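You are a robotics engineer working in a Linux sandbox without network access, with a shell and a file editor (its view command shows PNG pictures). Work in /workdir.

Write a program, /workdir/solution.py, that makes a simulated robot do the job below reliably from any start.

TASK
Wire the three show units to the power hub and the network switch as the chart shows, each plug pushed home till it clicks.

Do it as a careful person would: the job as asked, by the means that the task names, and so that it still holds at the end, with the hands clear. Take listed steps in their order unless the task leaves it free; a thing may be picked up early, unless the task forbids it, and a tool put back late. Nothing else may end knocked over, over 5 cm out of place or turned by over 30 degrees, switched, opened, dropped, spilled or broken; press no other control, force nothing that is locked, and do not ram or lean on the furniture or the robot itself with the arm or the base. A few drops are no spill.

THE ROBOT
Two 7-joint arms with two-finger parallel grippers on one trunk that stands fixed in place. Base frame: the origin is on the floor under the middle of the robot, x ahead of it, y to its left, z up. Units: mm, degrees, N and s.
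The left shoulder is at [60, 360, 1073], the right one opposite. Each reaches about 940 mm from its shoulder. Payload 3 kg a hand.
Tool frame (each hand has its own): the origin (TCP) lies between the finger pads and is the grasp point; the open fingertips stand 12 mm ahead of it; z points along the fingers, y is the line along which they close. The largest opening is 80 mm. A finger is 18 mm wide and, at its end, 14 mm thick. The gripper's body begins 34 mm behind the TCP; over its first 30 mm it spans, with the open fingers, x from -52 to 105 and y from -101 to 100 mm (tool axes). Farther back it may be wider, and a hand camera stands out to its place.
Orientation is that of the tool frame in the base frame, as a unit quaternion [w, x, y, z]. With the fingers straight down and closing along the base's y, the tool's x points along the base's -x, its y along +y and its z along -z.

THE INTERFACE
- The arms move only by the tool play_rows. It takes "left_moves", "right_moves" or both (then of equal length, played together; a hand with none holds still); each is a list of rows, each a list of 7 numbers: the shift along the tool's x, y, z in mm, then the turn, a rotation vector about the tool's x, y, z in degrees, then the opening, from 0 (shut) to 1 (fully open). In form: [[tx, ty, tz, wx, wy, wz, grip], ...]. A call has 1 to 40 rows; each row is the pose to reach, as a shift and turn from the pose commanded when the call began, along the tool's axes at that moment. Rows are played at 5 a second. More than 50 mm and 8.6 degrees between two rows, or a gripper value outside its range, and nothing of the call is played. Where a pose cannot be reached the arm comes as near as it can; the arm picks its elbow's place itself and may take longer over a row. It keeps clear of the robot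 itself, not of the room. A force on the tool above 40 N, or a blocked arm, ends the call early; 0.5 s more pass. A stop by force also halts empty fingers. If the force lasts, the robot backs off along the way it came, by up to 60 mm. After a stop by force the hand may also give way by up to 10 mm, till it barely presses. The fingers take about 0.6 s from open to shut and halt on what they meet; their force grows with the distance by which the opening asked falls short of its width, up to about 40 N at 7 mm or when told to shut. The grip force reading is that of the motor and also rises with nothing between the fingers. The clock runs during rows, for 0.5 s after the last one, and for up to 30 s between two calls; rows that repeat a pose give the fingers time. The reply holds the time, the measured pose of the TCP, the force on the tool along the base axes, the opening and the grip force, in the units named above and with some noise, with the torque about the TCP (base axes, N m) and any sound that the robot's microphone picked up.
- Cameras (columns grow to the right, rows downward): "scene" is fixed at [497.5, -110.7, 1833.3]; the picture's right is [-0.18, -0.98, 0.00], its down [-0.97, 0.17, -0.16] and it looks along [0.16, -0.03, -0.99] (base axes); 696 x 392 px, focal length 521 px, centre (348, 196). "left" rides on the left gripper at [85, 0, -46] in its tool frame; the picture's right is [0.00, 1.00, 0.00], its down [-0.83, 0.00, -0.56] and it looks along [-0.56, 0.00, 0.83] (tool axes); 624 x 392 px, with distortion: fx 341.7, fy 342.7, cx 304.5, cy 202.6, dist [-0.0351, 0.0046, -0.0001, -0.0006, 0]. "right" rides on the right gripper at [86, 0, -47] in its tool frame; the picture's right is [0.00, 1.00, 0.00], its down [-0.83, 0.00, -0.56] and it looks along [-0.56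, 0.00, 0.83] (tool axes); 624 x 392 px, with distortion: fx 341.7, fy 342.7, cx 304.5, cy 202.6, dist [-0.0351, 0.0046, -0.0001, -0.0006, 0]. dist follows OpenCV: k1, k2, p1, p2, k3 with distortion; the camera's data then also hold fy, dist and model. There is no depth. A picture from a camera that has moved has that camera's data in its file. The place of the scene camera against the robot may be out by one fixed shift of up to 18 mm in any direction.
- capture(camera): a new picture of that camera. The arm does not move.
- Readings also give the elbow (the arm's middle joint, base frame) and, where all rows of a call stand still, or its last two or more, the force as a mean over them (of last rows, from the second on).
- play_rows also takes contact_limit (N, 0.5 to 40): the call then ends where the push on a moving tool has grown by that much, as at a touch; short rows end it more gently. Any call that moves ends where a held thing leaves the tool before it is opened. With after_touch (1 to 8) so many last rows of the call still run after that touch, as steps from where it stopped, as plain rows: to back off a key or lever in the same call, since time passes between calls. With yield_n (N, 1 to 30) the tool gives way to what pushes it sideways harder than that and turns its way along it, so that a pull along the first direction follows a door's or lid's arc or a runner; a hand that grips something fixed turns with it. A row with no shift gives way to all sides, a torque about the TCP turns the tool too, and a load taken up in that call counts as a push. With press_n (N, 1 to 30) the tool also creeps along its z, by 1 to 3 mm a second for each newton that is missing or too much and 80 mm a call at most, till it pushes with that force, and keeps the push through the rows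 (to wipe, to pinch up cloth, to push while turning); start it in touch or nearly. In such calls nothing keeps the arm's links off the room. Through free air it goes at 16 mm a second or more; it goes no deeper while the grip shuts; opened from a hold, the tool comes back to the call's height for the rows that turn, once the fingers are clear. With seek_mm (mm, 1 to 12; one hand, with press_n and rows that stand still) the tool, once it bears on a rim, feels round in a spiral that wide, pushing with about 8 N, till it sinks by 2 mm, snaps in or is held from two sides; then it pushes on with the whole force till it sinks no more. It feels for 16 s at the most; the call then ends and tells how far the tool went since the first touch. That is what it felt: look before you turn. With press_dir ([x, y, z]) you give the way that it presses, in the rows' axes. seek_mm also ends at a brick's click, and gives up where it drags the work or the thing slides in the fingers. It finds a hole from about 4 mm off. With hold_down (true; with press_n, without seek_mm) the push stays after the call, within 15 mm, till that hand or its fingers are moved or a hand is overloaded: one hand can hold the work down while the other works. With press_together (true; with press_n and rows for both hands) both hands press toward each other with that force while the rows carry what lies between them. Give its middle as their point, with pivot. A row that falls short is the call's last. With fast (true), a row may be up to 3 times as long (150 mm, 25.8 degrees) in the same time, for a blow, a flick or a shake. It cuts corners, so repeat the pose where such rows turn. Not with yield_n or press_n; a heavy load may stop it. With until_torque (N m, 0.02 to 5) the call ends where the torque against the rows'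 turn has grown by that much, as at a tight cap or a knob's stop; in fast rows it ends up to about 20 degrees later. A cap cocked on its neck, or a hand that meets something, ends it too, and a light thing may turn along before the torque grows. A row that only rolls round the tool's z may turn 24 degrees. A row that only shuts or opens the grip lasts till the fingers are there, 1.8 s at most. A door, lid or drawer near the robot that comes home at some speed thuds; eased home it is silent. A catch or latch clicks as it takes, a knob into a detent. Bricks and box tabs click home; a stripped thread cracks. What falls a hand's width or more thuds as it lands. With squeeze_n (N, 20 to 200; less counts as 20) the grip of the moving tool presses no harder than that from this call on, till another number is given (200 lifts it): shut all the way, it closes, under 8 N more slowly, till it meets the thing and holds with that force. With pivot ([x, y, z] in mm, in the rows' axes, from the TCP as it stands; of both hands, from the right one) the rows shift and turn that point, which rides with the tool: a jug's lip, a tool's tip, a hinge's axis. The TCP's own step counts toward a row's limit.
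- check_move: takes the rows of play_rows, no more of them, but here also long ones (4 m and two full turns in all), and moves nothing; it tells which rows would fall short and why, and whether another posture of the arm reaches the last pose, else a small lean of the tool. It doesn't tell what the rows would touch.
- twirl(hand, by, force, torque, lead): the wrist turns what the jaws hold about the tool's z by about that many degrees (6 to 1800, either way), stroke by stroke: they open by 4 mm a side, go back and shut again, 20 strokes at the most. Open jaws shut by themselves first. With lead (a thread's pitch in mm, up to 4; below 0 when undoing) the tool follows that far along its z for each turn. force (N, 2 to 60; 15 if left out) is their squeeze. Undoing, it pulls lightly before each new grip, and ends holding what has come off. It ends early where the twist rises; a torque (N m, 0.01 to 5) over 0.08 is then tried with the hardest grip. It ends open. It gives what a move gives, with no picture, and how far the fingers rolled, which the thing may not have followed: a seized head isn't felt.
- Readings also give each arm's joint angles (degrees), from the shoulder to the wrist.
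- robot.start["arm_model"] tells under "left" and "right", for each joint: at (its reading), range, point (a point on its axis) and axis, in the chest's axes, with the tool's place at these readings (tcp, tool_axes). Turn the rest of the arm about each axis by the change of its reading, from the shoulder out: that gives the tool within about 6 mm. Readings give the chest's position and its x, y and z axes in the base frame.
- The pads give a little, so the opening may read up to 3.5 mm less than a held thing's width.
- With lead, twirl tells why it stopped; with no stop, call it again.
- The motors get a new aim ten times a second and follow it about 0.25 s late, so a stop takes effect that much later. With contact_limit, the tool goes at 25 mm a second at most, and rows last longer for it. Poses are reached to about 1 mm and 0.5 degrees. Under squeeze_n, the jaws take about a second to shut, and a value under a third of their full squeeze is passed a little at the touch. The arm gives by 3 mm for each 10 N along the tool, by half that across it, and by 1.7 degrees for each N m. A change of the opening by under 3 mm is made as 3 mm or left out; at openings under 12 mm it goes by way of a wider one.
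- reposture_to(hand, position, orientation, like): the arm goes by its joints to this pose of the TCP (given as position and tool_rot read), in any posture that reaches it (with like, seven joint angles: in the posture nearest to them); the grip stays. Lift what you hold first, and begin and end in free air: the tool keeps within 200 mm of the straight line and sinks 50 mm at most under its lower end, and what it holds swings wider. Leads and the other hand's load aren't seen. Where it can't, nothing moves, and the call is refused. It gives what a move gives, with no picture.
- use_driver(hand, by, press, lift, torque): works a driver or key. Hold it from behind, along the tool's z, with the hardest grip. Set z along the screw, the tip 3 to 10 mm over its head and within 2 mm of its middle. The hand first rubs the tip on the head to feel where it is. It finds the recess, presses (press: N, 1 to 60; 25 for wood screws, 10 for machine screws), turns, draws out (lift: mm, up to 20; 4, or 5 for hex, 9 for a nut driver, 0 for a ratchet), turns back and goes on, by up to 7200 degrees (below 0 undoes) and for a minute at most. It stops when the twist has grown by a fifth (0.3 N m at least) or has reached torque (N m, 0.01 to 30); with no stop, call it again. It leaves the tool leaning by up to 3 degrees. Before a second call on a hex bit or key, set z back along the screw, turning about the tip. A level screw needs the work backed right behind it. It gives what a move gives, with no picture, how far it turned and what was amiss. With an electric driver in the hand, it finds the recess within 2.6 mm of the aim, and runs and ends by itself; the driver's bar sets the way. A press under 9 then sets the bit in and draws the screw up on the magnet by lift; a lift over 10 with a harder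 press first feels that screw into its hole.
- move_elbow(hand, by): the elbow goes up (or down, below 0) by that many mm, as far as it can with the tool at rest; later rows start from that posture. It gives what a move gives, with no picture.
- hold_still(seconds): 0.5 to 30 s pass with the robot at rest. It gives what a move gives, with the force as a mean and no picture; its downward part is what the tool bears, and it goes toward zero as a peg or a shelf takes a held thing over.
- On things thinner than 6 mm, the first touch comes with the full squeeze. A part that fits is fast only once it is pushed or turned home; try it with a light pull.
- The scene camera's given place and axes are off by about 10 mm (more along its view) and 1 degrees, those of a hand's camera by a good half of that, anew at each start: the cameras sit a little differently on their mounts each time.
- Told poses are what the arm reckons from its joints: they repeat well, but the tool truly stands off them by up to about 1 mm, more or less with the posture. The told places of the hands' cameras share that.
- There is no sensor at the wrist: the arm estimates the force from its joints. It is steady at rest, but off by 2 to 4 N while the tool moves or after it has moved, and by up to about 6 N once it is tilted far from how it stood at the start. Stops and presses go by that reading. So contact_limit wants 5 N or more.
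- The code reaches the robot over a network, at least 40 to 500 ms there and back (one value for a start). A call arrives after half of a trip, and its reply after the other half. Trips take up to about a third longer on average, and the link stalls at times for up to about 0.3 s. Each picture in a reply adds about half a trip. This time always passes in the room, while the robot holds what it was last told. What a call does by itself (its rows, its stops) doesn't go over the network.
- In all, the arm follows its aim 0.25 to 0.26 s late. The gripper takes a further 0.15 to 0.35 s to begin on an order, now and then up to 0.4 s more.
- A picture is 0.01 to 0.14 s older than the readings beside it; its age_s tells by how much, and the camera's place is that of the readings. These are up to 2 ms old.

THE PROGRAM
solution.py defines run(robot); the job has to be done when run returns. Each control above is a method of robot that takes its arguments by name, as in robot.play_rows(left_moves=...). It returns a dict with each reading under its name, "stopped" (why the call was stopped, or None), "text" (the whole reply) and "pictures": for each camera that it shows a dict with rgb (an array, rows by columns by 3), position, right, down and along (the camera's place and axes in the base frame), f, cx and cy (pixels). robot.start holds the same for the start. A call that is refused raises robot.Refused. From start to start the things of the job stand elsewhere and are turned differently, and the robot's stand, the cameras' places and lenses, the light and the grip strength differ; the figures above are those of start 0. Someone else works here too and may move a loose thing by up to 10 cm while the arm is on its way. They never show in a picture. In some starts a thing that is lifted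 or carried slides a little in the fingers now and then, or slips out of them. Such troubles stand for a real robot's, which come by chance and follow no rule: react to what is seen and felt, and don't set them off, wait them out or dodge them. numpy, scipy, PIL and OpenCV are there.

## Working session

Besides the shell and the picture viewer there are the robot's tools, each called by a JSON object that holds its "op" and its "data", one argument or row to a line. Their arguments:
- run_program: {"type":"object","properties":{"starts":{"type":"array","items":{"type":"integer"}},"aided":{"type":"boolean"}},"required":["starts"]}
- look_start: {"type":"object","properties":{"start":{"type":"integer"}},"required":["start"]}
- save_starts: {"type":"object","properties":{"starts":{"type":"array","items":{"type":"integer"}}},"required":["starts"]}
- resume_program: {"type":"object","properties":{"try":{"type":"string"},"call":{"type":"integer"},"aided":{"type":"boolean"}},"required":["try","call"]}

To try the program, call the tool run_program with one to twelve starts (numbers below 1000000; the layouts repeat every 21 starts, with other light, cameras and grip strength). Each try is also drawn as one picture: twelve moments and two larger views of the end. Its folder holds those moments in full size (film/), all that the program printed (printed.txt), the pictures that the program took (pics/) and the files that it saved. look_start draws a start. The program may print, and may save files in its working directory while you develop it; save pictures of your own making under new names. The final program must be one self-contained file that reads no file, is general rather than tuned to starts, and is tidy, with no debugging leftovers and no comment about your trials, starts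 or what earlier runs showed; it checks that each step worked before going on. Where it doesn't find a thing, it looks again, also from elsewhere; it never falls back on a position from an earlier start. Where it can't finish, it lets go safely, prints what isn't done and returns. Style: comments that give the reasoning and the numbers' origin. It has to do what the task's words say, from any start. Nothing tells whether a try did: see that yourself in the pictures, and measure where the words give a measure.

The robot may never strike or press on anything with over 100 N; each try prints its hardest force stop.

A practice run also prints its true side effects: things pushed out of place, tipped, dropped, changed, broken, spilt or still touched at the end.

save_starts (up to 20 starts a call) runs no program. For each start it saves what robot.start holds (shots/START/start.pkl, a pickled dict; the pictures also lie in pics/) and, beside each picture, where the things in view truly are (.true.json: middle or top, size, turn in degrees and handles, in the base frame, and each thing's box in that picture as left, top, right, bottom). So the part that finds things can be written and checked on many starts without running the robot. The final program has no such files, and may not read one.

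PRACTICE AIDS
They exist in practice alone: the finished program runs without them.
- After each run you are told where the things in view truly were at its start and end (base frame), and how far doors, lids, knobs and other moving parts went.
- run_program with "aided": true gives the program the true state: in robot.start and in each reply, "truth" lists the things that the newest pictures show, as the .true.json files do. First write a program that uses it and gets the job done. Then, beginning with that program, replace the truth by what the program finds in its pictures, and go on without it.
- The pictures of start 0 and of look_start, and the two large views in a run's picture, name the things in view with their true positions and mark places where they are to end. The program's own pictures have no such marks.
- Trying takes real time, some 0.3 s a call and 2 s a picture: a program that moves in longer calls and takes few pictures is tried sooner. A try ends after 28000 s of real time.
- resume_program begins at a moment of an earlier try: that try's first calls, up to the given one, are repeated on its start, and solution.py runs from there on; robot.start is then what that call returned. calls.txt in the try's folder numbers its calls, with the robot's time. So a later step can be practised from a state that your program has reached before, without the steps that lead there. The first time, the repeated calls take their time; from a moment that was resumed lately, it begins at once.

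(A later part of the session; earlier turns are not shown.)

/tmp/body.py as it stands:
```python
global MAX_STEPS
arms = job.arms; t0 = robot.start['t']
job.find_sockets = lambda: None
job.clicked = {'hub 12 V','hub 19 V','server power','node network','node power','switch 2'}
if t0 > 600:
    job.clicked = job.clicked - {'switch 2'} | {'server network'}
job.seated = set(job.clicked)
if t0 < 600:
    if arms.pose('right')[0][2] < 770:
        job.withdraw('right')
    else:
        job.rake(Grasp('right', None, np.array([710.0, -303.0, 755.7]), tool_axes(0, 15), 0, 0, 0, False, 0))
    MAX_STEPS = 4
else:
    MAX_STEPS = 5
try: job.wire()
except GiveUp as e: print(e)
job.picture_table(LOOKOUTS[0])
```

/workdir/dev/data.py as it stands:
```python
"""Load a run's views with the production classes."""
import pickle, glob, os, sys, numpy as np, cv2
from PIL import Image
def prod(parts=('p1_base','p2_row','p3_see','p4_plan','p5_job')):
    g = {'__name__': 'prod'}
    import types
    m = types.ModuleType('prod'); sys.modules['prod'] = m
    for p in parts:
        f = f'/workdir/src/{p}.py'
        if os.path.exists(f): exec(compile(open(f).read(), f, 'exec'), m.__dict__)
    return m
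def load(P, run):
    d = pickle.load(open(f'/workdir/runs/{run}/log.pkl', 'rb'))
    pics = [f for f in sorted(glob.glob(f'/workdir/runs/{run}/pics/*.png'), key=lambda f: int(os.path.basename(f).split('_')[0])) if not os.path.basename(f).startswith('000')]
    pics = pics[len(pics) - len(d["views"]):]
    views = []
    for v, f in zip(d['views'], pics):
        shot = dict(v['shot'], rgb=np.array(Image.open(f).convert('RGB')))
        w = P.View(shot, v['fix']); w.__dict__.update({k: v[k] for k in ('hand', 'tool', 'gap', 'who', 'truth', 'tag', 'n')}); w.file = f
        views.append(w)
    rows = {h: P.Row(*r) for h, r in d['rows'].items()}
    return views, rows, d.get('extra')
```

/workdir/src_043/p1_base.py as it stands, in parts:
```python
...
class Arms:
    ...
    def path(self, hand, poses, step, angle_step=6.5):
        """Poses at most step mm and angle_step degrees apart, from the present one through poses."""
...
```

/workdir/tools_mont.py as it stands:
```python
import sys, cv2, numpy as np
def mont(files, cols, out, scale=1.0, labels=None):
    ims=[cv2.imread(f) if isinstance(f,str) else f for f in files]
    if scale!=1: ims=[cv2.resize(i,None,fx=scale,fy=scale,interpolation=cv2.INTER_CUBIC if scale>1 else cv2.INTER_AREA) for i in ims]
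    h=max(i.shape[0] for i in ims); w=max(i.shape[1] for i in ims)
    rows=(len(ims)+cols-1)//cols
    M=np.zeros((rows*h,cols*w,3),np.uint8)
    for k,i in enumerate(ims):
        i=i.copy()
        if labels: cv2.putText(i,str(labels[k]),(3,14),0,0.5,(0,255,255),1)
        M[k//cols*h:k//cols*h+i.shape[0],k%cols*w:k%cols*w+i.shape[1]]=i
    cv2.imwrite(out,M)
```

```bash
cd /workdir && cat src/p1_base.py
```

```text
"""Wire three show units to a power hub and a network switch, as the chart shows.

The program finds the row of sockets and calibrates both hand cameras on it. Then, plug by plug,
it surveys the table, measures the chosen plug from three close views, picks it up and pushes it
home till the click is heard. A plug that lies badly is first turned over or laid on a clear spot.
At the end every socket is looked at once more. Units: mm, degrees, N.
"""
from dataclasses import dataclass
from functools import partial
from itertools import combinations, product

import cv2
import numpy as np
from scipy.optimize import least_squares, minimize
from scipy.spatial import cKDTree
from scipy.spatial.transform import Rotation

# ------------------------------------------------------------------------------------ the job
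# The five boxes are screwed down in one row. All sizes in this block were measured in calibrated
# close-up pictures or by touch. Per socket: its offset to the left of the row's middle, and the
# lead that the wiring chart gives it.
SOCKETS = {
    'hub 5 V': (330, 'black'), 'hub 12 V': (290, 'red'), 'hub 19 V': (250, 'white'),
    'server power': (164, 'red'), 'server network': (116, 'yellow'),
    'node power': (24, 'white'), 'node network': (-24, 'green'),
    'miner power': (-116, 'black'), 'miner network': (-164, 'blue'),
    'switch 1': (-250, 'yellow'), 'switch 2': (-290, 'green'), 'switch 3': (-330, 'blue'),
}
POWER, NETWORK = ('red', 'white', 'black'), ('yellow', 'green', 'blue')
LEADS = POWER + NETWORK
SOCKET_HEIGHT = 34.0
# Solids of the row: offset to the left, half width, from and to behind the faces, height.
BOXES = [(290, 65, 0, 72, 67), (140, 52, 0, 72, 67), (0, 52, 0, 82, 67), (-140, 52, 0, 72, 67),
         (-290, 65, 0, 62, 67), (-140, 24, 20, 68, 80)]                # the last is the miner's fan
TAB_HALF_WIDTH, TAB_LENGTH, TAB_HEIGHT = 11, 22, 5                     # screw tab before each box

# ---------------------------------------------------------------------------------- the robot
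HANDS = ('left', 'right')
SIDE = {'left': 1, 'right': -1}
OTHER = {'left': 'right', 'right': 'left'}
FULL_OPENING = 80.0
FINGERS_DOWN = np.diag([-1.0, 1.0, -1.0])
UP = np.array([0.0, 0.0, 1.0])


def rot(axis, angle):
    i, j = {'x': (1, 2), 'y': (2, 0), 'z': (0, 1)}[axis]
    matrix, cos, sin = np.eye(3), np.cos(np.radians(angle)), np.sin(np.radians(angle))
    matrix[i, i], matrix[i, j], matrix[j, i], matrix[j, j] = cos, -sin, sin, cos
    return matrix


def turn(vector):
    return Rotation.from_rotvec(vector, degrees=True).as_matrix()


def turn_vector(matrix):
    return Rotation.from_matrix(matrix).as_rotvec(degrees=True)


def attitude(heading, tilt=0.0, roll=0.0):
    """Axes (ahead, left, up) of a thing that points along heading, its nose raised by tilt."""
    return rot('z', heading) @ rot('y', -tilt) @ rot('x', roll)


def tool_axes(heading=0.0, pitch=0.0, roll=0.0):
    """Fingers down, the camera looking along heading; pitch swings the fingertips forward."""
    return attitude(heading, 0.0, roll) @ rot('y', -pitch) @ FINGERS_DOWN


def wrap(angle):
    return (angle + 180.0) % 360.0 - 180.0


def bearing(vector):
    return np.degrees(np.arctan2(vector[..., 1], vector[..., 0]))


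def grid(*axes):
    return np.stack(np.meshgrid(*axes, indexing='ij'), -1).reshape(-1, len(axes)).astype(float)


class GiveUp(Exception):
    """The job cannot be carried on."""


class View:
    """A hand camera's picture. fix holds the shift and turn that correct the camera's told pose."""

    def __init__(self, shot, fix):
        self.shot, self.rgb = shot, shot['rgb']
        told = Rotation.from_matrix(np.array([shot['right'], shot['down'], shot['along']]).T).as_matrix()
        self.origin = shot['position'] + told @ fix[:3]
        self.axes = told @ turn(fix[3:])

    def project(self, points):
        """Pixels (column, row) of base-frame points; far outside the picture if behind the lens."""
        local = (points - self.origin) @ self.axes
        depth = np.maximum(local[..., 2], 1e-3)
        x, y = local[..., 0] / depth, local[..., 1] / depth
        k1, k2, p1, p2 = self.shot.get('dist', np.zeros(5))[:4]
        r2 = np.minimum(x * x + y * y, 3.0)            # the lens model only holds inside the picture
        gain = 1 + r2 * (k1 + r2 * k2)
        column = self.shot['cx'] + self.shot['f'] * (x * gain + 2 * p1 * x * y + p2 * (r2 + 2 * x * x))
        row = self.shot['cy'] + self.shot.get('fy', self.shot['f']) * (y * gain + p1 * (r2 + 2 * y * y) + 2 * p2 * x * y)
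        return np.where(local[..., 2:] > 5, np.clip(np.stack([column, row], -1), -1e4, 1e4), -1e4)

    def shows(self, points):
        pixels = self.project(points)
        return np.all((pixels >= 0) & (pixels <= np.array(self.rgb.shape[1::-1]) - 1), axis=-1)

    def sample(self, image, points):
        """The image's values at a 2-D array of points; zero outside the picture."""
        return cv2.remap(image, self.project(points).astype(np.float32), None, cv2.INTER_LINEAR)


class Arms:
    """Moves to absolute poses, on top of the robot's relative rows. Each call starts afresh from
    the measured pose, so errors do not add up; a long move ends within a few mm, a short one within 1."""

    def __init__(self, robot):
        self.robot, self.reading = robot, robot.start
        self.opening = {hand: min(self.gap(hand), FULL_OPENING) for hand in HANDS}
        self.camera_fix = {hand: np.zeros(6) for hand in HANDS}
        self.clicks = self.pops = 0             # heard so far: plugs going home, plugs coming out

    def pose(self, hand):
        w, x, y, z = self.reading[hand + '_tool_rot']
        return np.array(self.reading[hand + '_position'], float), Rotation.from_quat([x, y, z, w]).as_matrix()

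    def gap(self, hand):
        return self.reading[hand + '_finger_gap']

    def call(self, control, **arguments):
        """Any control of the robot. Each reply may tell of sounds."""
        reply = getattr(self.robot, control)(**arguments)
        heard = ' '.join(line for line in reply['text'].splitlines() if line.startswith('heard'))
        self.clicks += heard.count('snap')
        self.pops += heard.count('pop')
        return reply

    def look(self, hand):
        view = View(self.call('capture', camera=hand)['pictures'][hand], self.camera_fix[hand])
        view.hand, view.tool, view.gap = hand, self.pose(hand), self.gap(hand)
        return view

    @staticmethod
    def split(hand, axes):
        """Heading and lean of a tool. The heading is unwrapped to the range of that arm's last
        joint (some 120 degrees outward, 210 inward), so that no path winds it past its stop."""
        x, y, z, w = Rotation.from_matrix(axes @ FINGERS_DOWN).as_quat()
        heading = wrap(np.degrees(2 * np.arctan2(z, w)) + 35 * SIDE[hand]) - 35 * SIDE[hand]
        return heading, turn_vector(rot('z', -heading) @ axes @ FINGERS_DOWN)

    @staticmethod
    def reach_left(hand, position, axes):
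        """Millimetres by which the arm could still stretch at this pose. From the arm model: the
        wrist lies 207 mm behind the TCP and 88 mm off the tool's axis, at most 719 from the shoulder."""
        arm = position - 207 * axes[:, 2] - [60, 360 * SIDE[hand], 1073]
        along = arm @ axes[:, 2]
        return 719 - np.hypot(along, np.sqrt(np.sum(arm ** 2, -1) - along ** 2) - 88)

    def path(self, hand, poses, step, angle_step=6.5):
        """Poses at most step mm and angle_step degrees apart, from the present one through poses."""
        path, (start, start_axes) = [], self.pose(hand)
        for end, end_axes in poses:
            (h0, lean0), (h1, lean1) = self.split(hand, start_axes), self.split(hand, end_axes)
            angle = np.hypot(h1 - h0, np.linalg.norm(lean1 - lean0))
            count = int(np.ceil(max(np.linalg.norm(end - start) / step, angle / angle_step, 1e-3)))
            for t in np.arange(1, count + 1) / count:
                axes = rot('z', h0 + t * (h1 - h0)) @ turn(lean0 + t * (lean1 - lean0)) @ FINGERS_DOWN
                path.append((start + t * (end - start), axes))
            start, start_axes = end, end_axes
        return path

    def rows(self, hand, path):
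        """Rows for a path. A turn past half a circle keeps its sense, so that rows stay close."""
        origin, frame = self.pose(hand)
        rows, last = [], np.zeros(3)
        for position, axes in path:
            vector = turn_vector(frame.T @ axes)
            if np.linalg.norm(vector - last) > 180:
                vector *= 1 - 360 / np.linalg.norm(vector)
            rows.append([*(frame.T @ (position - origin)), *vector, self.opening[hand] / FULL_OPENING])
            last = vector
        return np.array(rows).tolist()

    def send(self, control, **arguments):
        """One call that moves. True unless it was stopped or refused."""
        try:
            self.reading = self.call(control, **arguments)
        except self.robot.Refused:
            return False
        return not self.reading['stopped']

    def play(self, paths, **options):
        """Play the paths of one or both hands together. True if nothing stopped them."""
        length = max(map(len, paths.values()))
        paths = {hand: path + path[-1:] * (length - len(path)) for hand, path in paths.items()}
        per_call = 26                                           # so many rows turn by under half a circle
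        for first in range(0, length, per_call):
            moves = {hand + '_moves': self.rows(hand, path[first:first + per_call]) for hand, path in paths.items()}
            if not self.send('play_rows', **moves, **options):
                return False
        return True

    def is_at(self, hand, pose, tolerance=8.0):
        position, axes = self.pose(hand)
        return max(np.linalg.norm(position - pose[0]), np.linalg.norm(turn_vector(axes.T @ pose[1]))) < tolerance

    def go(self, hand, *poses, step=40.0, opening=None, **options):
        """Move through poses, and rest for one row so that the arm settles. True if it arrived."""
        if opening is not None:
            self.opening[hand] = opening
        path = self.path(hand, poses, step)
        return self.play({hand: path + path[-1:]}, **options) and self.is_at(hand, poses[-1])

    def travel(self, poses):
        """Take empty hands, opened, to poses over the table. With the upper arm upright, its first and
        third joints share an axis and can wind against each other up to their stops. An arm that is
        wound, or held back, is therefore brought there in the posture it had at the start."""
        self.opening.update(dict.fromkeys(poses, FULL_OPENING))
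        paths = {hand: self.path(hand, [pose], 47.0) for hand, pose in poses.items()}
        self.play({hand: path + path[-1:] for hand, path in paths.items()})
        for hand, (position, axes) in poses.items():
            wound = abs(self.reading[hand + '_joint angles'][2]) > 90
            if wound or not self.is_at(hand, (position, axes), 20.0):
                self.send('reposture_to', hand=hand, position=position.tolist(), like=self.robot.start[hand + '_joint angles'],
                          orientation=np.roll(Rotation.from_matrix(axes).as_quat(), 1).tolist())

    def grip(self, hand, opening, back=0.0):
        """Set the fingers' opening, after drawing back along them. Any load is taken off first, or
        the fingers would scrape; the arm gives by 0.3 mm a newton along them and half that across."""
        force = self.pose(hand)[1].T @ self.reading[hand + '_wrist_force']
        shift = np.sign(force) * np.maximum(abs(force) - 4, 0) * [0.15, 0.15, 0.3] - [0, 0, back]
        rows = [[*shift.tolist(), 0, 0, 0, gap / FULL_OPENING] for gap in (self.opening[hand], opening, opening)]
        self.opening[hand] = opening
        return self.send('play_rows', **{hand + '_moves': rows})

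    def can_reach(self, hand, *poses):
        rows = self.rows(hand, self.path(hand, poses, 150.0, 30.0))
        try:
            return 'fall short' not in self.call('check_move', **{hand + '_moves': rows})['text']
        except self.robot.Refused:
            return False
```

```bash
cd /workdir && cat dev/pic.py dev/mkexp.py dev/sum.sh build.sh; ls runs/044_start234/pics | head -80; cat runs/044_start234/log.txt | head -70
```

```text
"""pic.py cols scale run:n,n,n ...  -> v/a.png (the first picture at or after each call number)"""
import sys; sys.path[:0]=['/workdir','/workdir/dev']
from data import *; from tools_mont import mont
ims=[];lab=[]
for a in sys.argv[3:]:
    run,ns=a.split(':'); d=pickle.load(open(f'/workdir/runs/{run}/log.pkl','rb'))
    pics=[f for f in sorted(glob.glob(f'/workdir/runs/{run}/pics/*.png'), key=lambda f: int(os.path.basename(f).split('_')[0])) if not os.path.basename(f).startswith('000')]
    for n in ns.split(','):
        k=next(i for i,v in enumerate(d['views']) if v['n']>=int(n))
        ims.append(cv2.imread(pics[k])[::-1,::-1].copy()); lab.append(f"{run[4:]} {d['views'][k]['n']}")
mont(ims,int(sys.argv[1]),'/workdir/v/a.png',float(sys.argv[2]),lab)
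"""python3 dev/mkexp.py RUN body.py : solution.py = src + harness + a run() that restores the job's calibration."""
import sys,pickle,subprocess; sys.path[:0]=['/workdir','/workdir/dev']
from data import *
P=prod(); run=sys.argv[1]; views,rows,_=load(P,run); d=pickle.load(open(f'/workdir/runs/{run}/log.pkl','rb'))
table=P.measure_table([v for v in views if v.who in('<listcomp>','picture_table')][:4],rows['left'])
fix={v['hand']:v['fix'].tolist() for v in d['views']}
src=f'''
def _run(robot):
    job = Job(robot); job.table = np.array({table.tolist()})
    job.rows = {{h: Row(np.array(r[0]), r[1]) for h, r in {({h:(r[0].tolist(),float(r[1])) for h,r in d['rows'].items()})}.items()}}
    _ROWS.update({{h: (r.origin + [0, 0, SOCKET_HEIGHT], r.heading) for h, r in job.rows.items()}})
    job.arms.camera_fix = {{h: np.array(f) for h, f in {fix}.items()}}
'''+''.join('    '+l for l in open(sys.argv[2]))
open('/tmp/exp.py','w').write(src); subprocess.run(['/workdir/build.sh','/tmp/exp.py'])
#!/bin/sh
cd /workdir; for r in runs/$1_*; do echo ${r#runs/} $(grep -E "Stopped|All twelve" $r/log.txt | cut -c4-150) steps $(grep -c "] step" $r/log.txt) pop $(grep -c "heard:.*pop" $r/log.txt) unseated $(grep -c unseated $r/log.txt) thud $(grep -c thud $r/log.txt) lost $(grep -c "left the tool" $r/log.txt); done
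#!/bin/sh
cd /workdir && cat src/p*.py dev/debug.py $1 > solution.py && python3 -m py_compile solution.py
445_left.json
445_left.png
446_right.json
446_right.png
448_left.json
448_left.png
449_right.json
449_right.png
452_right.json
452_right.png
454_right.json
454_right.png
456_right.json
456_right.png
465_left.json
465_left.png
473_left.json
473_left.png
474_right.json
474_right.png
476_left.json
476_left.png
477_right.json
477_right.png
480_right.json
480_right.png
483_right.json
483_right.png
485_right.json
485_right.png
493_left.json
493_left.png
503_left.json
503_left.png
504_right.json
504_right.png
506_left.json
506_left.png
507_right.json
507_right.png
510_right.json
510_right.png
512_right.json
512_right.png
514_right.json
514_right.png
523_left.json
523_left.png
532_left.json
532_left.png
533_right.json
533_right.png
535_left.json
535_left.png
536_right.json
536_right.png
540_right.json
540_right.png
542_right.json
542_right.png
544_right.json
544_right.png
553_left.json
553_left.png
563_left.json
563_left.png
564_right.json
564_right.png
566_left.json
566_left.png
567_right.json
567_right.png
570_right.json
570_right.png
572_right.json
572_right.png
574_right.json
574_right.png
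1 picture_table left+right  t 749.2 [595.0, 475.5, 946.2] F [0.1, -0.7, 0.2] gap 80.1  Jl28,15,-41,11,-20 Jr48,21,-23,12,18
2 pic left picture_table
3 pic right picture_table
4 picture_table left+right  t 751.7 [593.8, 191.1, 946.3] F [1.4, 0.2, -2.5] gap 80.1  Jl46,15,-30,11,9 Jr30,11,-32,7,-7
5 pic left picture_table
6 pic right picture_table
7 <lambda> left  t 756.5 [559.7, 300.6, 1000.2] F [2.1, 0.7, 0.7] gap 80.1  Jl36,0,-43,61,-127
8 look_closely right  t 760.5 [660.7, -311.5, 845.0] F [-0.4, 1.2, 0.4] gap 79.8  Jr50,40,-45,24,90
9 pic right look_closely
10 look_closely right  t 762.1 [551.7, -298.4, 845.1] F [0.3, -1.2, -0.1] gap 79.8  Jr66,27,-53,19,95
11 pic right look_closely
12 look_closely right  t 764.1 [599.8, -365.1, 830.9] F [0.4, -0.6, 1.0] gap 79.8  Jr27,26,-30,52,54
13 pic right look_closely
## [13 t=764] measured blue[603.3 -306.3 748.4] h-103 t0.0 r-78 m0.78
## [13 t=764] wring now -12.960472282622277 swing 57.96047228262228 flip False right [605.6 -296.3 755.3] h-103 p10 r-0 w11.5 q5.0 move c10.2
14 touch_down right  t 766.9 [606.7, -289.8, 793.4] F [0.5, -0.2, -0.2] gap 19.9  Jr53,40,-42,30,94
15 touch_down right  t 768.3 [606.7, -292.7, 776.9] F [0.6, -1.0, 0.2] gap 19.9  Jr52,42,-41,32,93
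16 touch_down right {'contact_limit': 8} t 770.9 [605.2, -296.3, 755.7] F [0.0, 1.1, -0.6] gap 19.9  Jr50,44,-38,34,92
17 pick right  t 772.4 [605.2, -296.2, 755.8] F [1.0, 0.4, -0.5] gap 11.9  Jr50,44,-38,34,92
18 pick right {'contact_limit': 16} t 776.3 [612.3, -267.1, 825.4] F [0.3, 0.9, -0.8] gap 11.9  Jr57,37,-45,27,98
19 wring right {'contact_limit': 14} t 790.6 [748.7, -162.2, 1007.9] F [-0.2, 0.3, -0.5] gap 11.9  Jr48,38,-40,16,63
20 wring right {'contact_limit': 14} t 792.0 [756.6, -154.7, 1008.3] F [1.1, 0.0, -1.9] gap 11.9  Jr46,38,-37,15,54
21 pic left wring
22 wring right {'contact_limit': 14} t 801.5 [701.7, -301.2, 929.3] F [0.1, 1.6, -0.5] gap 11.9  Jr49,38,-48,22,96
23 lay_down right {'contact_limit': 14} t 808.3 [604.7, -295.9, 810.6] F [1.4, 0.5, 0.2] gap 11.9  Jr54,38,-44,28,95
24 lay_down right  t 809.7 [604.6, -296.3, 777.4] F [1.4, 0.6, 0.4] gap 11.9  Jr51,42,-40,31,93
25 lay_down right {'contact_limit': 7} t 812.0 [605.2, -295.4, 758.4] F [1.1, 0.2, 1.1] gap 11.9  Jr50,44,-38,32,92
26 let_go right  t 813.6 [605.1, -295.4, 758.4] F [1.1, 0.3, 1.1] gap 23.8  Jr50,44,-38,32,92
27 withdraw right  t 815.6 [606.0, -290.1, 850.6] F [1.4, 0.4, -0.4] gap 23.8  Jr59,34,-50,25,96
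28 picture_table left+right  t 819.5 [594.5, 190.0, 946.3] F [-2.2, 0.5, 0.2] gap 80.1  Jl46,15,-30,12,9 Jr34,12,-37,9,-8
29 pic left picture_table
30 pic right picture_table
31 picture_table left+right  t 822.0 [594.7, 476.1, 947.5] F [-0.9, 0.3, -0.7] gap 80.1  Jl27,15,-40,10,-20 Jr50,21,-26,13,18
32 pic left picture_table
33 pic right picture_table
34 <lambda> left  t 826.7 [560.1, 300.1, 999.2] F [2.7, 1.4, -0.9] gap 80.1  Jl32,0,-39,61,-127
35 look_closely right  t 830.6 [657.7, -310.6, 843.7] F [1.8, 0.6, 0.5] gap 80.1  Jr52,41,-47,26,90
36 pic right look_closely
37 look_closely right  t 832.2 [548.3, -295.1, 844.9] F [1.6, -0.9, -0.2] gap 80.1  Jr68,28,-55,21,95
38 pic right look_closely
39 look_closely right  t 834.1 [596.4, -362.2, 831.0] F [-1.1, 1.3, -0.2] gap 80.1  Jr30,26,-32,53,54
40 pic right look_closely
## [40 t=834] measured blue[600.3 -304.5 749.0] h-100 t-5.0 r-82 m0.79
## [40 t=834] wring now -10.347266717676575 swing 120.34726671767658 flip False right [602.0 -295.1 756.8] h-100 p5 r-0 w11.5 q5.0 move c10.2
41 touch_down right  t 836.6 [602.4, -291.5, 796.4] F [0.6, 0.9, 1.8] gap 19.9  Jr51,37,-40,36,85
42 touch_down right  t 838.0 [602.4, -294.0, 778.7] F [-0.7, -0.3, 0.4] gap 19.9  Jr50,40,-39,37,84
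43 touch_down right {'contact_limit': 8} t 840.5 [601.9, -294.8, 757.1] F [0.5, -0.1, 2.2] gap 19.9  Jr47,42,-36,40,83
44 pick right  t 842.1 [602.0, -294.7, 757.3] F [0.7, -0.2, 2.3] gap 11.9  Jr47,42,-36,40,83
45 pick right {'contact_limit': 16} t 845.8 [606.3, -268.8, 825.8] F [0.4, -0.5, -0.8] gap 11.9  Jr58,37,-46,28,94
46 wring right {'contact_limit': 14} t 860.8 [759.5, -150.4, 1007.3] F [1.8, 1.5, -0.5] gap 11.9  Jr47,39,-38,16,49
47 wring right {'contact_limit': 14} t 864.0 [769.9, -92.7, 1008.1] F [1.3, 0.3, -1.5] gap 11.9  Jr36,38,-21,16,-7
48 pic left wring
49 wring right {'contact_limit': 14} t 873.6 [704.0, -253.4, 959.9] F [0.2, 2.6, -0.4] gap 11.9  Jr54,38,-51,22,98
50 wring right {'contact_limit': 14} t 876.6 [704.4, -301.3, 930.1] F [2.3, 2.1, 0.7] gap 11.9  Jr50,39,-50,23,93
51 lay_down right {'contact_limit': 14} t 883.6 [602.5, -295.4, 811.6] F [1.4, 0.4, 1.6] gap 11.9  Jr53,36,-43,35,86
52 lay_down right  t 885.0 [601.9, -295.2, 778.4] F [0.1, 1.2, 1.0] gap 11.9  Jr49,40,-38,38,83
53 lay_down right {'contact_limit': 7} t 887.4 [603.1, -295.1, 759.9] F [0.3, -0.1, -0.3] gap 11.9  Jr47,42,-36,40,82
54 let_go right  t 888.9 [603.1, -295.1, 759.9] F [0.4, -0.1, -0.3] gap 23.8  Jr47,42,-36,40,82
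55 withdraw right  t 890.9 [602.9, -292.3, 850.6] F [0.6, 1.2, 0.1] gap 23.8  Jr56,31,-47,29,89
56 picture_table left+right  t 894.9 [594.5, 190.8, 946.2] F [0.8, 1.6, -2.4] gap 80.1  Jl42,15,-26,10,10 Jr37,12,-39,9,-8
57 pic left picture_table
58 pic right picture_table
59 picture_table left+right  t 898.0 [593.9, 474.8, 946.3] F [-0.9, 1.2, 0.3] gap 80.1  Jl24,14,-37,9,-18 Jr51,21,-27,14,17
60 pic left picture_table
61 pic right picture_table
62 <lambda> left  t 902.9 [559.2, 301.0, 1000.2] F [0.7, 3.7, 0.1] gap 80.1  Jl28,0,-36,61,-127
63 look_closely right  t 906.8 [656.9, -309.0, 844.7] F [1.4, 1.0, -0.1] gap 79.4  Jr53,41,-48,27,88
64 pic right look_closely
65 look_closely right  t 908.4 [547.3, -297.2, 845.3] F [0.1, 1.5, -0.2] gap 79.4  Jr69,28,-56,22,93
66 pic right look_closely
```

```bash
cd /workdir && python3 - <<'E'
import sys; sys.path[:0]=['/workdir','/workdir/dev']
import cv2
from tools_mont import mont
ims=[cv2.imread(f'runs/044_start234/pics/{n}.png')[::-1,::-1].copy() for n in ('465_left','493_left','523_left','553_left','449_right','567_right')]
mont(ims,2,'/workdir/v/a.png',1.2,['45','110','170','170taut','before','after'])
E
```

```text
(no output)
```

View /workdir/v/a.png

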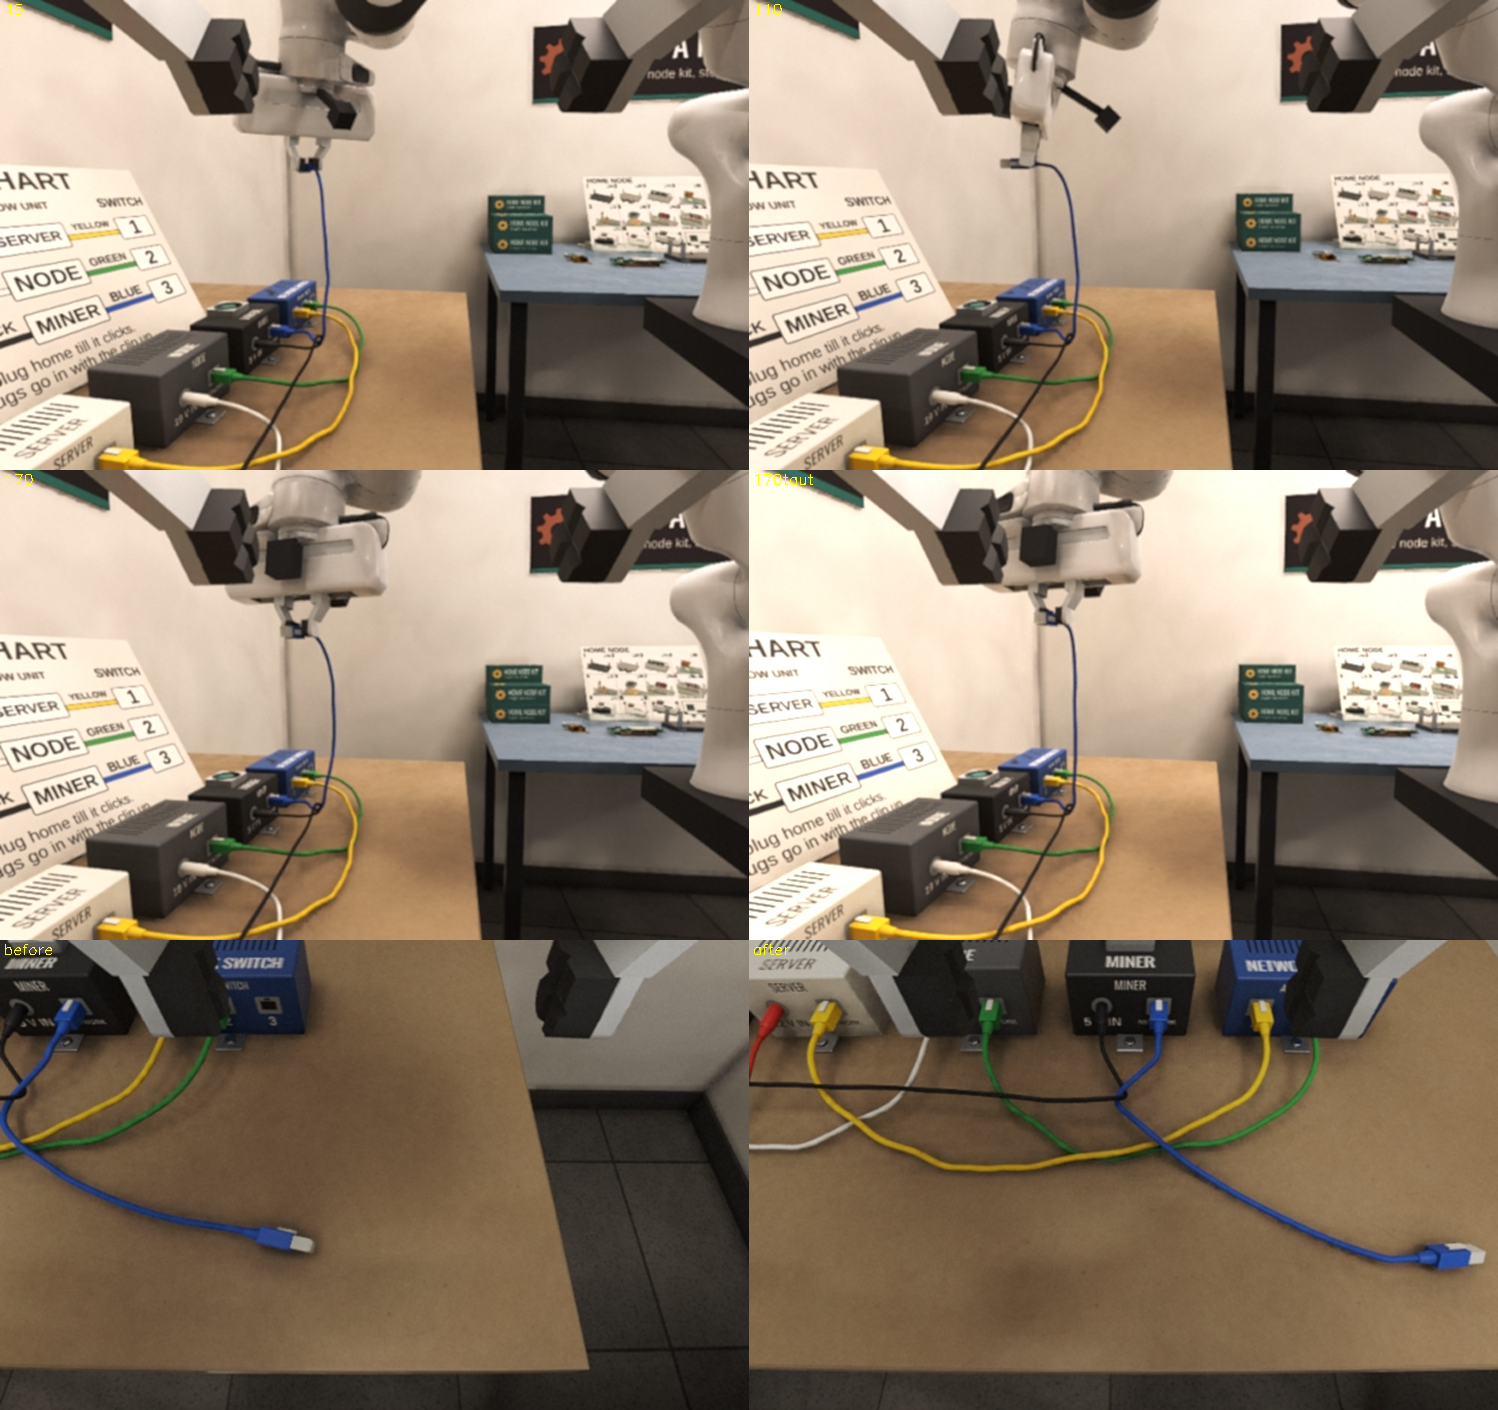

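```bash
cd /workdir && sed -n 1,400p src/p3_see.py | sed -n '95,330p'
```

```text
        # From afar the black cord is too thin to keep its tint, but no shadow is as dark a line.
        dark_line = ramp(cv2.morphologyEx(image.max(-1), cv2.MORPH_BLACKHAT, np.ones((11, 11))), 0.45, 0.65)
        dark_line *= ramp(np.max(list(self.ink.values()), axis=0), 0.5, 0.1)
        # In a blurred edge the lighter side sets the tint, hence the lower bar for black. The
        # blurred edge of a blue lead is grey, too, and is left out.
        plain = (1 - cv2.dilate(self.ink['blue'], np.ones((5, 5)))) * ~self.hidden
        self.ink['white'] = likeness('grey', 0.4, 0.8, 0.13) * ramp(light, -0.2, 0.05) * ~self.hidden
        self.ink['black'] = likeness('grey', 0.15, 0.5, 0.13) * ramp(light, -0.1, -0.35) * plain
        self.metal = likeness('grey', 0.3, 0.7, 0.13) * ~self.hidden
        self.cords = {lead: np.maximum(ink, dark_line * (lead == 'black')) * ~self.hidden for lead, ink in self.ink.items()}

    def evidence(self, lead):
        """Per pixel, from -1 to 1, how well it suits each of a plug's three looks. Another lead
        counts neither way, since it may lie across the plug."""
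        own = self.ink[lead]
        pale = np.maximum(self.ink['white'], 0.5 * self.metal)
        other = np.max([ink for colour, ink in self.ink.items() if colour not in (lead, 'white')], axis=0)
        other = np.maximum(other, self.hidden * 0.8) * (1 - own)
        return np.stack([2 * own + np.maximum(other, 0.6 * pale * (1 - own)),
                         2 * pale + other * (1 - pale), 2 * self.metal + other * (1 - self.metal)], -1) - 1

    def mask(self, row, table):
        view = self.view

        def silhouette(corners, origin, axes):
            points = origin + grid(*np.linspace(*corners, 9).T) @ axes.T
            pixels = view.project(points[(points - view.origin) @ view.axes[:, 2] > 8])
            canvas = np.zeros(view.rgb.shape[:2], np.uint8)
            if len(pixels):
                fill(canvas, pixels, 255)
            return canvas > 127

        boxes = [silhouette(np.maximum(corners, [-99, -999, 0]), row.origin, row.axes) for corners in solids(1.5)]
        fingers = [silhouette([[-12, side * (view.gap / 2 - 2), -35], [12, side * (view.gap / 2 + 24), 14]], *view.tool)
                   for side in (1, -1)]
        self.switch = boxes[4]
        return np.any(boxes + fingers, axis=0) | ~silhouette(table, row.origin, row.axes)


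class PlugFit:
    """Compares a drawing of a plug with the sights of one place."""

    def __init__(self, sights, lead, place):
        self.lead, self.sights = lead, [sight for sight in sights if sight.view.shows(place)]
        self.evidence = [sight.evidence(lead).astype(np.float32) for sight in self.sights]
        # Square millimetres per pixel, so that near and far views count alike.
        self.areas = [((place - s.view.origin) @ s.view.axes[:, 2] / s.view.shot['f']) ** 2 for s in self.sights]

    def score(self, plug, swell=0.0):
        """The evidence within the plug's outline, and the size of that outline. Blur and shade
        make a plug look thicker or thinner; swell (mm) takes that up, or the pose would."""
        axes, parts = plug.axes, plug.parts
        corners = np.concatenate([part for part, _ in parts])
        corners = corners * (1 + swell / np.maximum(np.hypot(corners[:, 1:2], corners[:, 2:]), 2) * [0.15, 1, 1])
        corners = plug.centre + corners @ axes.T
        ends = np.cumsum([0] + [len(part) for part, _ in parts])
        total, size = 0.0, 1e-9
        for sight, evidence, area in zip(self.sights, self.evidence, self.areas):
            pixels = sight.view.project(corners)
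            low = np.maximum(pixels.min(0) - 1, 0).astype(int)
            high = np.minimum(pixels.max(0) + 3, evidence.shape[1::-1]).astype(int)
            if np.any(high <= low):
                continue
            eye = (sight.view.origin - plug.centre) @ axes
            order = sorted(range(3), key=lambda i: -abs(parts[i][0][:, 0].mean() - eye[0]))     # far to near
            if len(parts) > 3:
                order = order + [3] if eye[2] > 5.75 else [3] + order
            canvas = np.zeros((high[1] - low[1], high[0] - low[0], 3), np.uint8)
            for i in order:
                fill(canvas, pixels[ends[i]:ends[i + 1]] - low, [255 * (parts[i][1] == look) for look in range(3)])
            total += area * np.vdot(canvas, evidence[low[1]:high[1], low[0]:high[0]]) / 255
            size += area * sum(cv2.sumElems(canvas)) / 255
        return total, size

    def refine(self, plug, steps, evaluations):
        """Climb from plug; steps are the first trials along x, y, z, heading, tilt, roll (0: fixed)."""
        start, free = np.array([*plug.centre, plug.heading, plug.tilt, plug.roll, -0.4]), np.flatnonzero(steps)

        def pose(x):
            values = start.copy()
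            values[free] += x * np.array(steps)[free]
            return Plug(self.lead, values[:3], *values[3:6]), np.clip(values[6], -1.2, 0.6)

        simplex = np.vstack([np.zeros(len(free)), np.eye(len(free))])
        best, swell = pose(minimize(lambda x: -self.score(*pose(x))[0], simplex[0], method='Nelder-Mead',
                                    options=dict(initial_simplex=simplex, maxfev=evaluations, xatol=0.03, fatol=0.3)).x)
        total, size = self.score(best, swell)
        best.heading, best.roll, best.match = wrap(best.heading), wrap(best.roll), total / size
        return total, best


def measure_plug(sights, guess, row, seated, least_match):
    """The full pose of the loose plug near guess, or None. A plug on top of others stands higher than
    guessed, so the fit also starts from the best point of a coarse search through space."""
    fit = PlugFit(sights, guess.lead, guess.centre)
    if len(fit.sights) < 2:
        return None
    places = guess.centre + grid(np.arange(-24, 25, 3), np.arange(-24, 25, 3), np.arange(-3, 31, 3))
    for other in seated:
        places = places[np.linalg.norm(places - other.centre, axis=1) > 20]
    probes = grid([-9, -4, 1, 6], [-3.5, 3.5], [0]) @ attitude(guess.heading).T
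    votes = sum(sight.view.sample(np.ascontiguousarray(evidence[..., OWN]), places[:, None] + probes).mean(1)
                for sight, evidence in zip(fit.sights, fit.evidence))
    best = places[np.argmax(votes - 0.004 * np.linalg.norm(places - guess.centre, axis=1))]
    starts, network = [best] + [guess.centre] * int(np.linalg.norm(best - guess.centre) > 7), guess.lead in NETWORK
    trials = [fit.refine(Plug(guess.lead, start, guess.heading, guess.tilt, roll), [2, 2, 2, 8, 8, 15 * network], 120)
              for start in starts for roll in ((0, 90, 180, -90) if network else (0,))]
    plug = max(trials, key=lambda trial: trial[0])[1]
    for _ in range(2):
        _, plug = fit.refine(plug, [1, 1, 1, 3, 3, 6 * network, 0.3], 250)
    # Cords that cross can look like a plug, but one that would stick in the table.
    lowest = plug.centre[2] - plug.tip * abs(plug.axes[2, 0]) - row.table
    apart = all(np.linalg.norm(plug.centre - other.centre) > 12 for other in seated)
    return plug if plug.match > least_match and lowest > -3 and apart else None


def is_there(sights, plug):
    """Whether all sights show something along a seated plug's axis, and of its colour; its cord may bend
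    it a little. Shade takes up to half the ink from a white or black plug, so merely hiding the table
    counts as well."""
    line = grid(np.arange(-40, -5, 2), [-1, 0, 1], [0])
    probes = np.array([plug.centre + 12 * plug.axes[:, 0] + line @ attitude(plug.heading + aside, up).T
                       for aside, up in product(range(-20, 21, 5), (-10, -5, 0, 5, 10))])
    shares = []
    for sight in sights:
        clear = sight.view.sample((~sight.hidden).astype(np.float32), probes) > 0.99
        if clear.sum(1).min() > 9:
            likeness = sight.view.sample((sight.ink[plug.lead] + 1 - sight.bare) / 2, probes)
            shares.append((likeness * clear).sum(1) / clear.sum(1))
    return bool(shares) and np.min(shares, axis=0).max() > 0.45


def plan_view(row, sights, layer, height):
    """layer(sight) seen from above, on a level plane at 2 mm a cell; NaN where no sight shows it.
    Returns one map for each sight, and the cells in the row's axes."""
    xs, ys = np.arange(-340, 101, 2), np.arange(-640, 641, 2)
    cells = grid(xs, ys, [height]).reshape(len(xs), len(ys), 3)
    points = row.world(cells)
    return np.array([np.where(s.view.shows(points), s.view.sample(layer(s).astype(np.float32), points), np.nan)
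                     for s in sights]), cells


def measure_table(views, row):
    """Low and high corner of the table top in the row's axes: where its colour ends."""
    before_row = np.array([[-180, -380, 0], [0, 380, 0]], float)
    maps, cells = plan_view(row, [Sight(view, row, before_row) for view in views], lambda s: s.bare, 0)
    bare, x, y = np.nan_to_num(maps).max(0), cells[:, 0, 0], cells[0, :, 1]
    beyond_x = x[(np.median(bare[:, abs(y) < 380], axis=1) < 0.3) & (x < -180)]
    beyond_y = y[(np.median(bare[(x > -180) & (x < -30)], axis=0) < 0.3) & (abs(y) > 380)]
    return np.array([[beyond_x.max(initial=x[0]) + 5, beyond_y[beyond_y < 0].max(initial=y[0]) + 5, 0],
                     [150, beyond_y[beyond_y > 0].min(initial=y[-1]) - 5, 0]])


def spot_plugs(sights, row, lead, seated, decoys):
    """Plugs of a lead that lie on the table, best first. A plug is the thickest part of its lead;
    each thick spot is tried against the plug's outline. Seated plugs are passed over, and a find
    at one of the decoy places counts for less."""
    found = []
    maps, cells = plan_view(row, sights, lambda s: s.ink[lead], 6)
    for sight, ink in zip(sights, maps):
        thickness = cv2.GaussianBlur(np.nan_to_num(ink), (0, 0), 2.0)
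        for _ in range(5):
            _, peak, _, (column, line) = cv2.minMaxLoc(thickness)
            if peak < 0.35:
                break
            cv2.circle(thickness, (column, line), 14, 0, -1)
            plug = fit_flat(sight, lead, row.world(cells[line, column]))
            if plug and all(np.linalg.norm(np.subtract(*sight.view.project(np.array([plug.centre, other.centre])))) > 25
                            for other in seated):
                plug.match -= 0.3 * sum(np.linalg.norm(plug.centre - place) < 18 for place in decoys)
                found.append(plug)
    plugs = []
    for plug in sorted(found, key=lambda plug: -plug.match):
        twin = any(np.linalg.norm(plug.centre - other.centre) < 30 + 40 * (abs(wrap(plug.heading - other.heading)) < 45)
                   for other in plugs)
        if plug.match > 0 and not twin:
            plugs.append(plug)
    return plugs


def fit_flat(sight, lead, place):
    """The best plug lying flat near place, from a single sight; None unless it is seen whole."""
    fit = PlugFit([sight], lead, place)
    if not fit.sights:
        return None
    heading = max(range(0, 360, 15), key=lambda h: fit.score(Plug(lead, place, h), -0.4)[0])
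    trials = [fit.refine(Plug(lead, place, heading + half), [3, 3, 0, 8], 45)[1] for half in (0, 180)]
    for plug in trials:                                            # the cord leaves at the back only
        fan = np.array([grid([30, 36, 42], [0], [0]) @ attitude(plug.heading + a).T for a in range(-20, 21, 4)])
        ahead, behind = (sight.view.sample(sight.ink[lead], plug.centre + k * fan).max(0).mean() for k in (1, -1))
        plug.match += 0.4 * (behind - ahead - 1)
    plug = max(trials, key=lambda plug: plug.match)
    return plug if sight.view.shows(plug.centre + grid([-32, 26], [0], [0]) @ plug.axes.T).all() else None


def crossing_leads(sight, lead):
    """The leads that lie across a lead: each of them fills a break in its colour. The pieces are joined
    by the shortest bridges, of up to 80 pixels: a shallow crossing, or the length of a plug. They are
    thinned first, which drops the pale edges of other leads and makes a bridge start mid-cord."""
    mask = cv2.erode((sight.cords[lead] > 0.5).astype(np.uint8), np.ones((3, 3)))
    count, labels, stats, _ = cv2.connectedComponentsWithStats(mask)
    pieces = [np.argwhere(labels == label) for label in range(1, count) if stats[label, 2:4].max() > 26]
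    bridges = []
    for i, j in combinations(range(len(pieces)), 2):
        gaps, nearest = cKDTree(pieces[j]).query(pieces[i])
        bridges.append((gaps.min(), i, j, np.linspace(pieces[i][gaps.argmin()], pieces[j][nearest[gaps.argmin()]], 15)))
    found, groups = set(), np.arange(len(pieces))
    for gap, i, j, line in sorted(bridges, key=lambda bridge: bridge[0]):
        if gap < 80 and groups[i] != groups[j]:
            groups[groups == groups[j]] = groups[i]
            pixels = tuple(line[2:-2].round().astype(int).T)
            # A network plug's tip passes for white, and shade for black, so these two count less.
            share, colour = max((sight.cords[colour][pixels].mean() * (0.6 if colour in ('white', 'black') else 1), colour)
                                for colour in LEADS if colour != lead)
            if share > 0.13 and np.mean(sight.bare[pixels] * (1 - sight.cords['black'][pixels])) < 0.3:
                found.add(colour)
    return found


def cord_points(sights, colour, floor, counts=lambda points: True):
    """Points along the middle of a cord, over some points of a floor. A point of space holds the cord if
    two sights or more show it and all find its colour; the middle of each upright run of them is taken."""
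    heights, inks, shown = np.arange(-10.0, 33.0, 1.5), [], 0
    points = floor[:, None] + heights[:, None] * UP
    for sight in sights:
        clear = sight.view.sample((~sight.hidden).astype(np.float32), points)
        inks.append(np.maximum(sight.view.sample(sight.ink[colour], points), 1 - clear))
        shown = shown + clear
    filled = np.min(inks, axis=0) * (shown > 1.5) * counts(points)
    weight = filled.sum(1)
    return (floor + np.outer(filled @ heights / np.maximum(weight, 1e-6), UP))[weight > 1.5]


def measure_cord(sights, guess):
    """The piece of a cord that lies beside a guessed one, both as plug-like poses; None if it is not seen."""
    floor = grid(np.arange(-14, 15, 2), np.arange(-30, 31, 1.5), [7]) @ guess.axes.T
```

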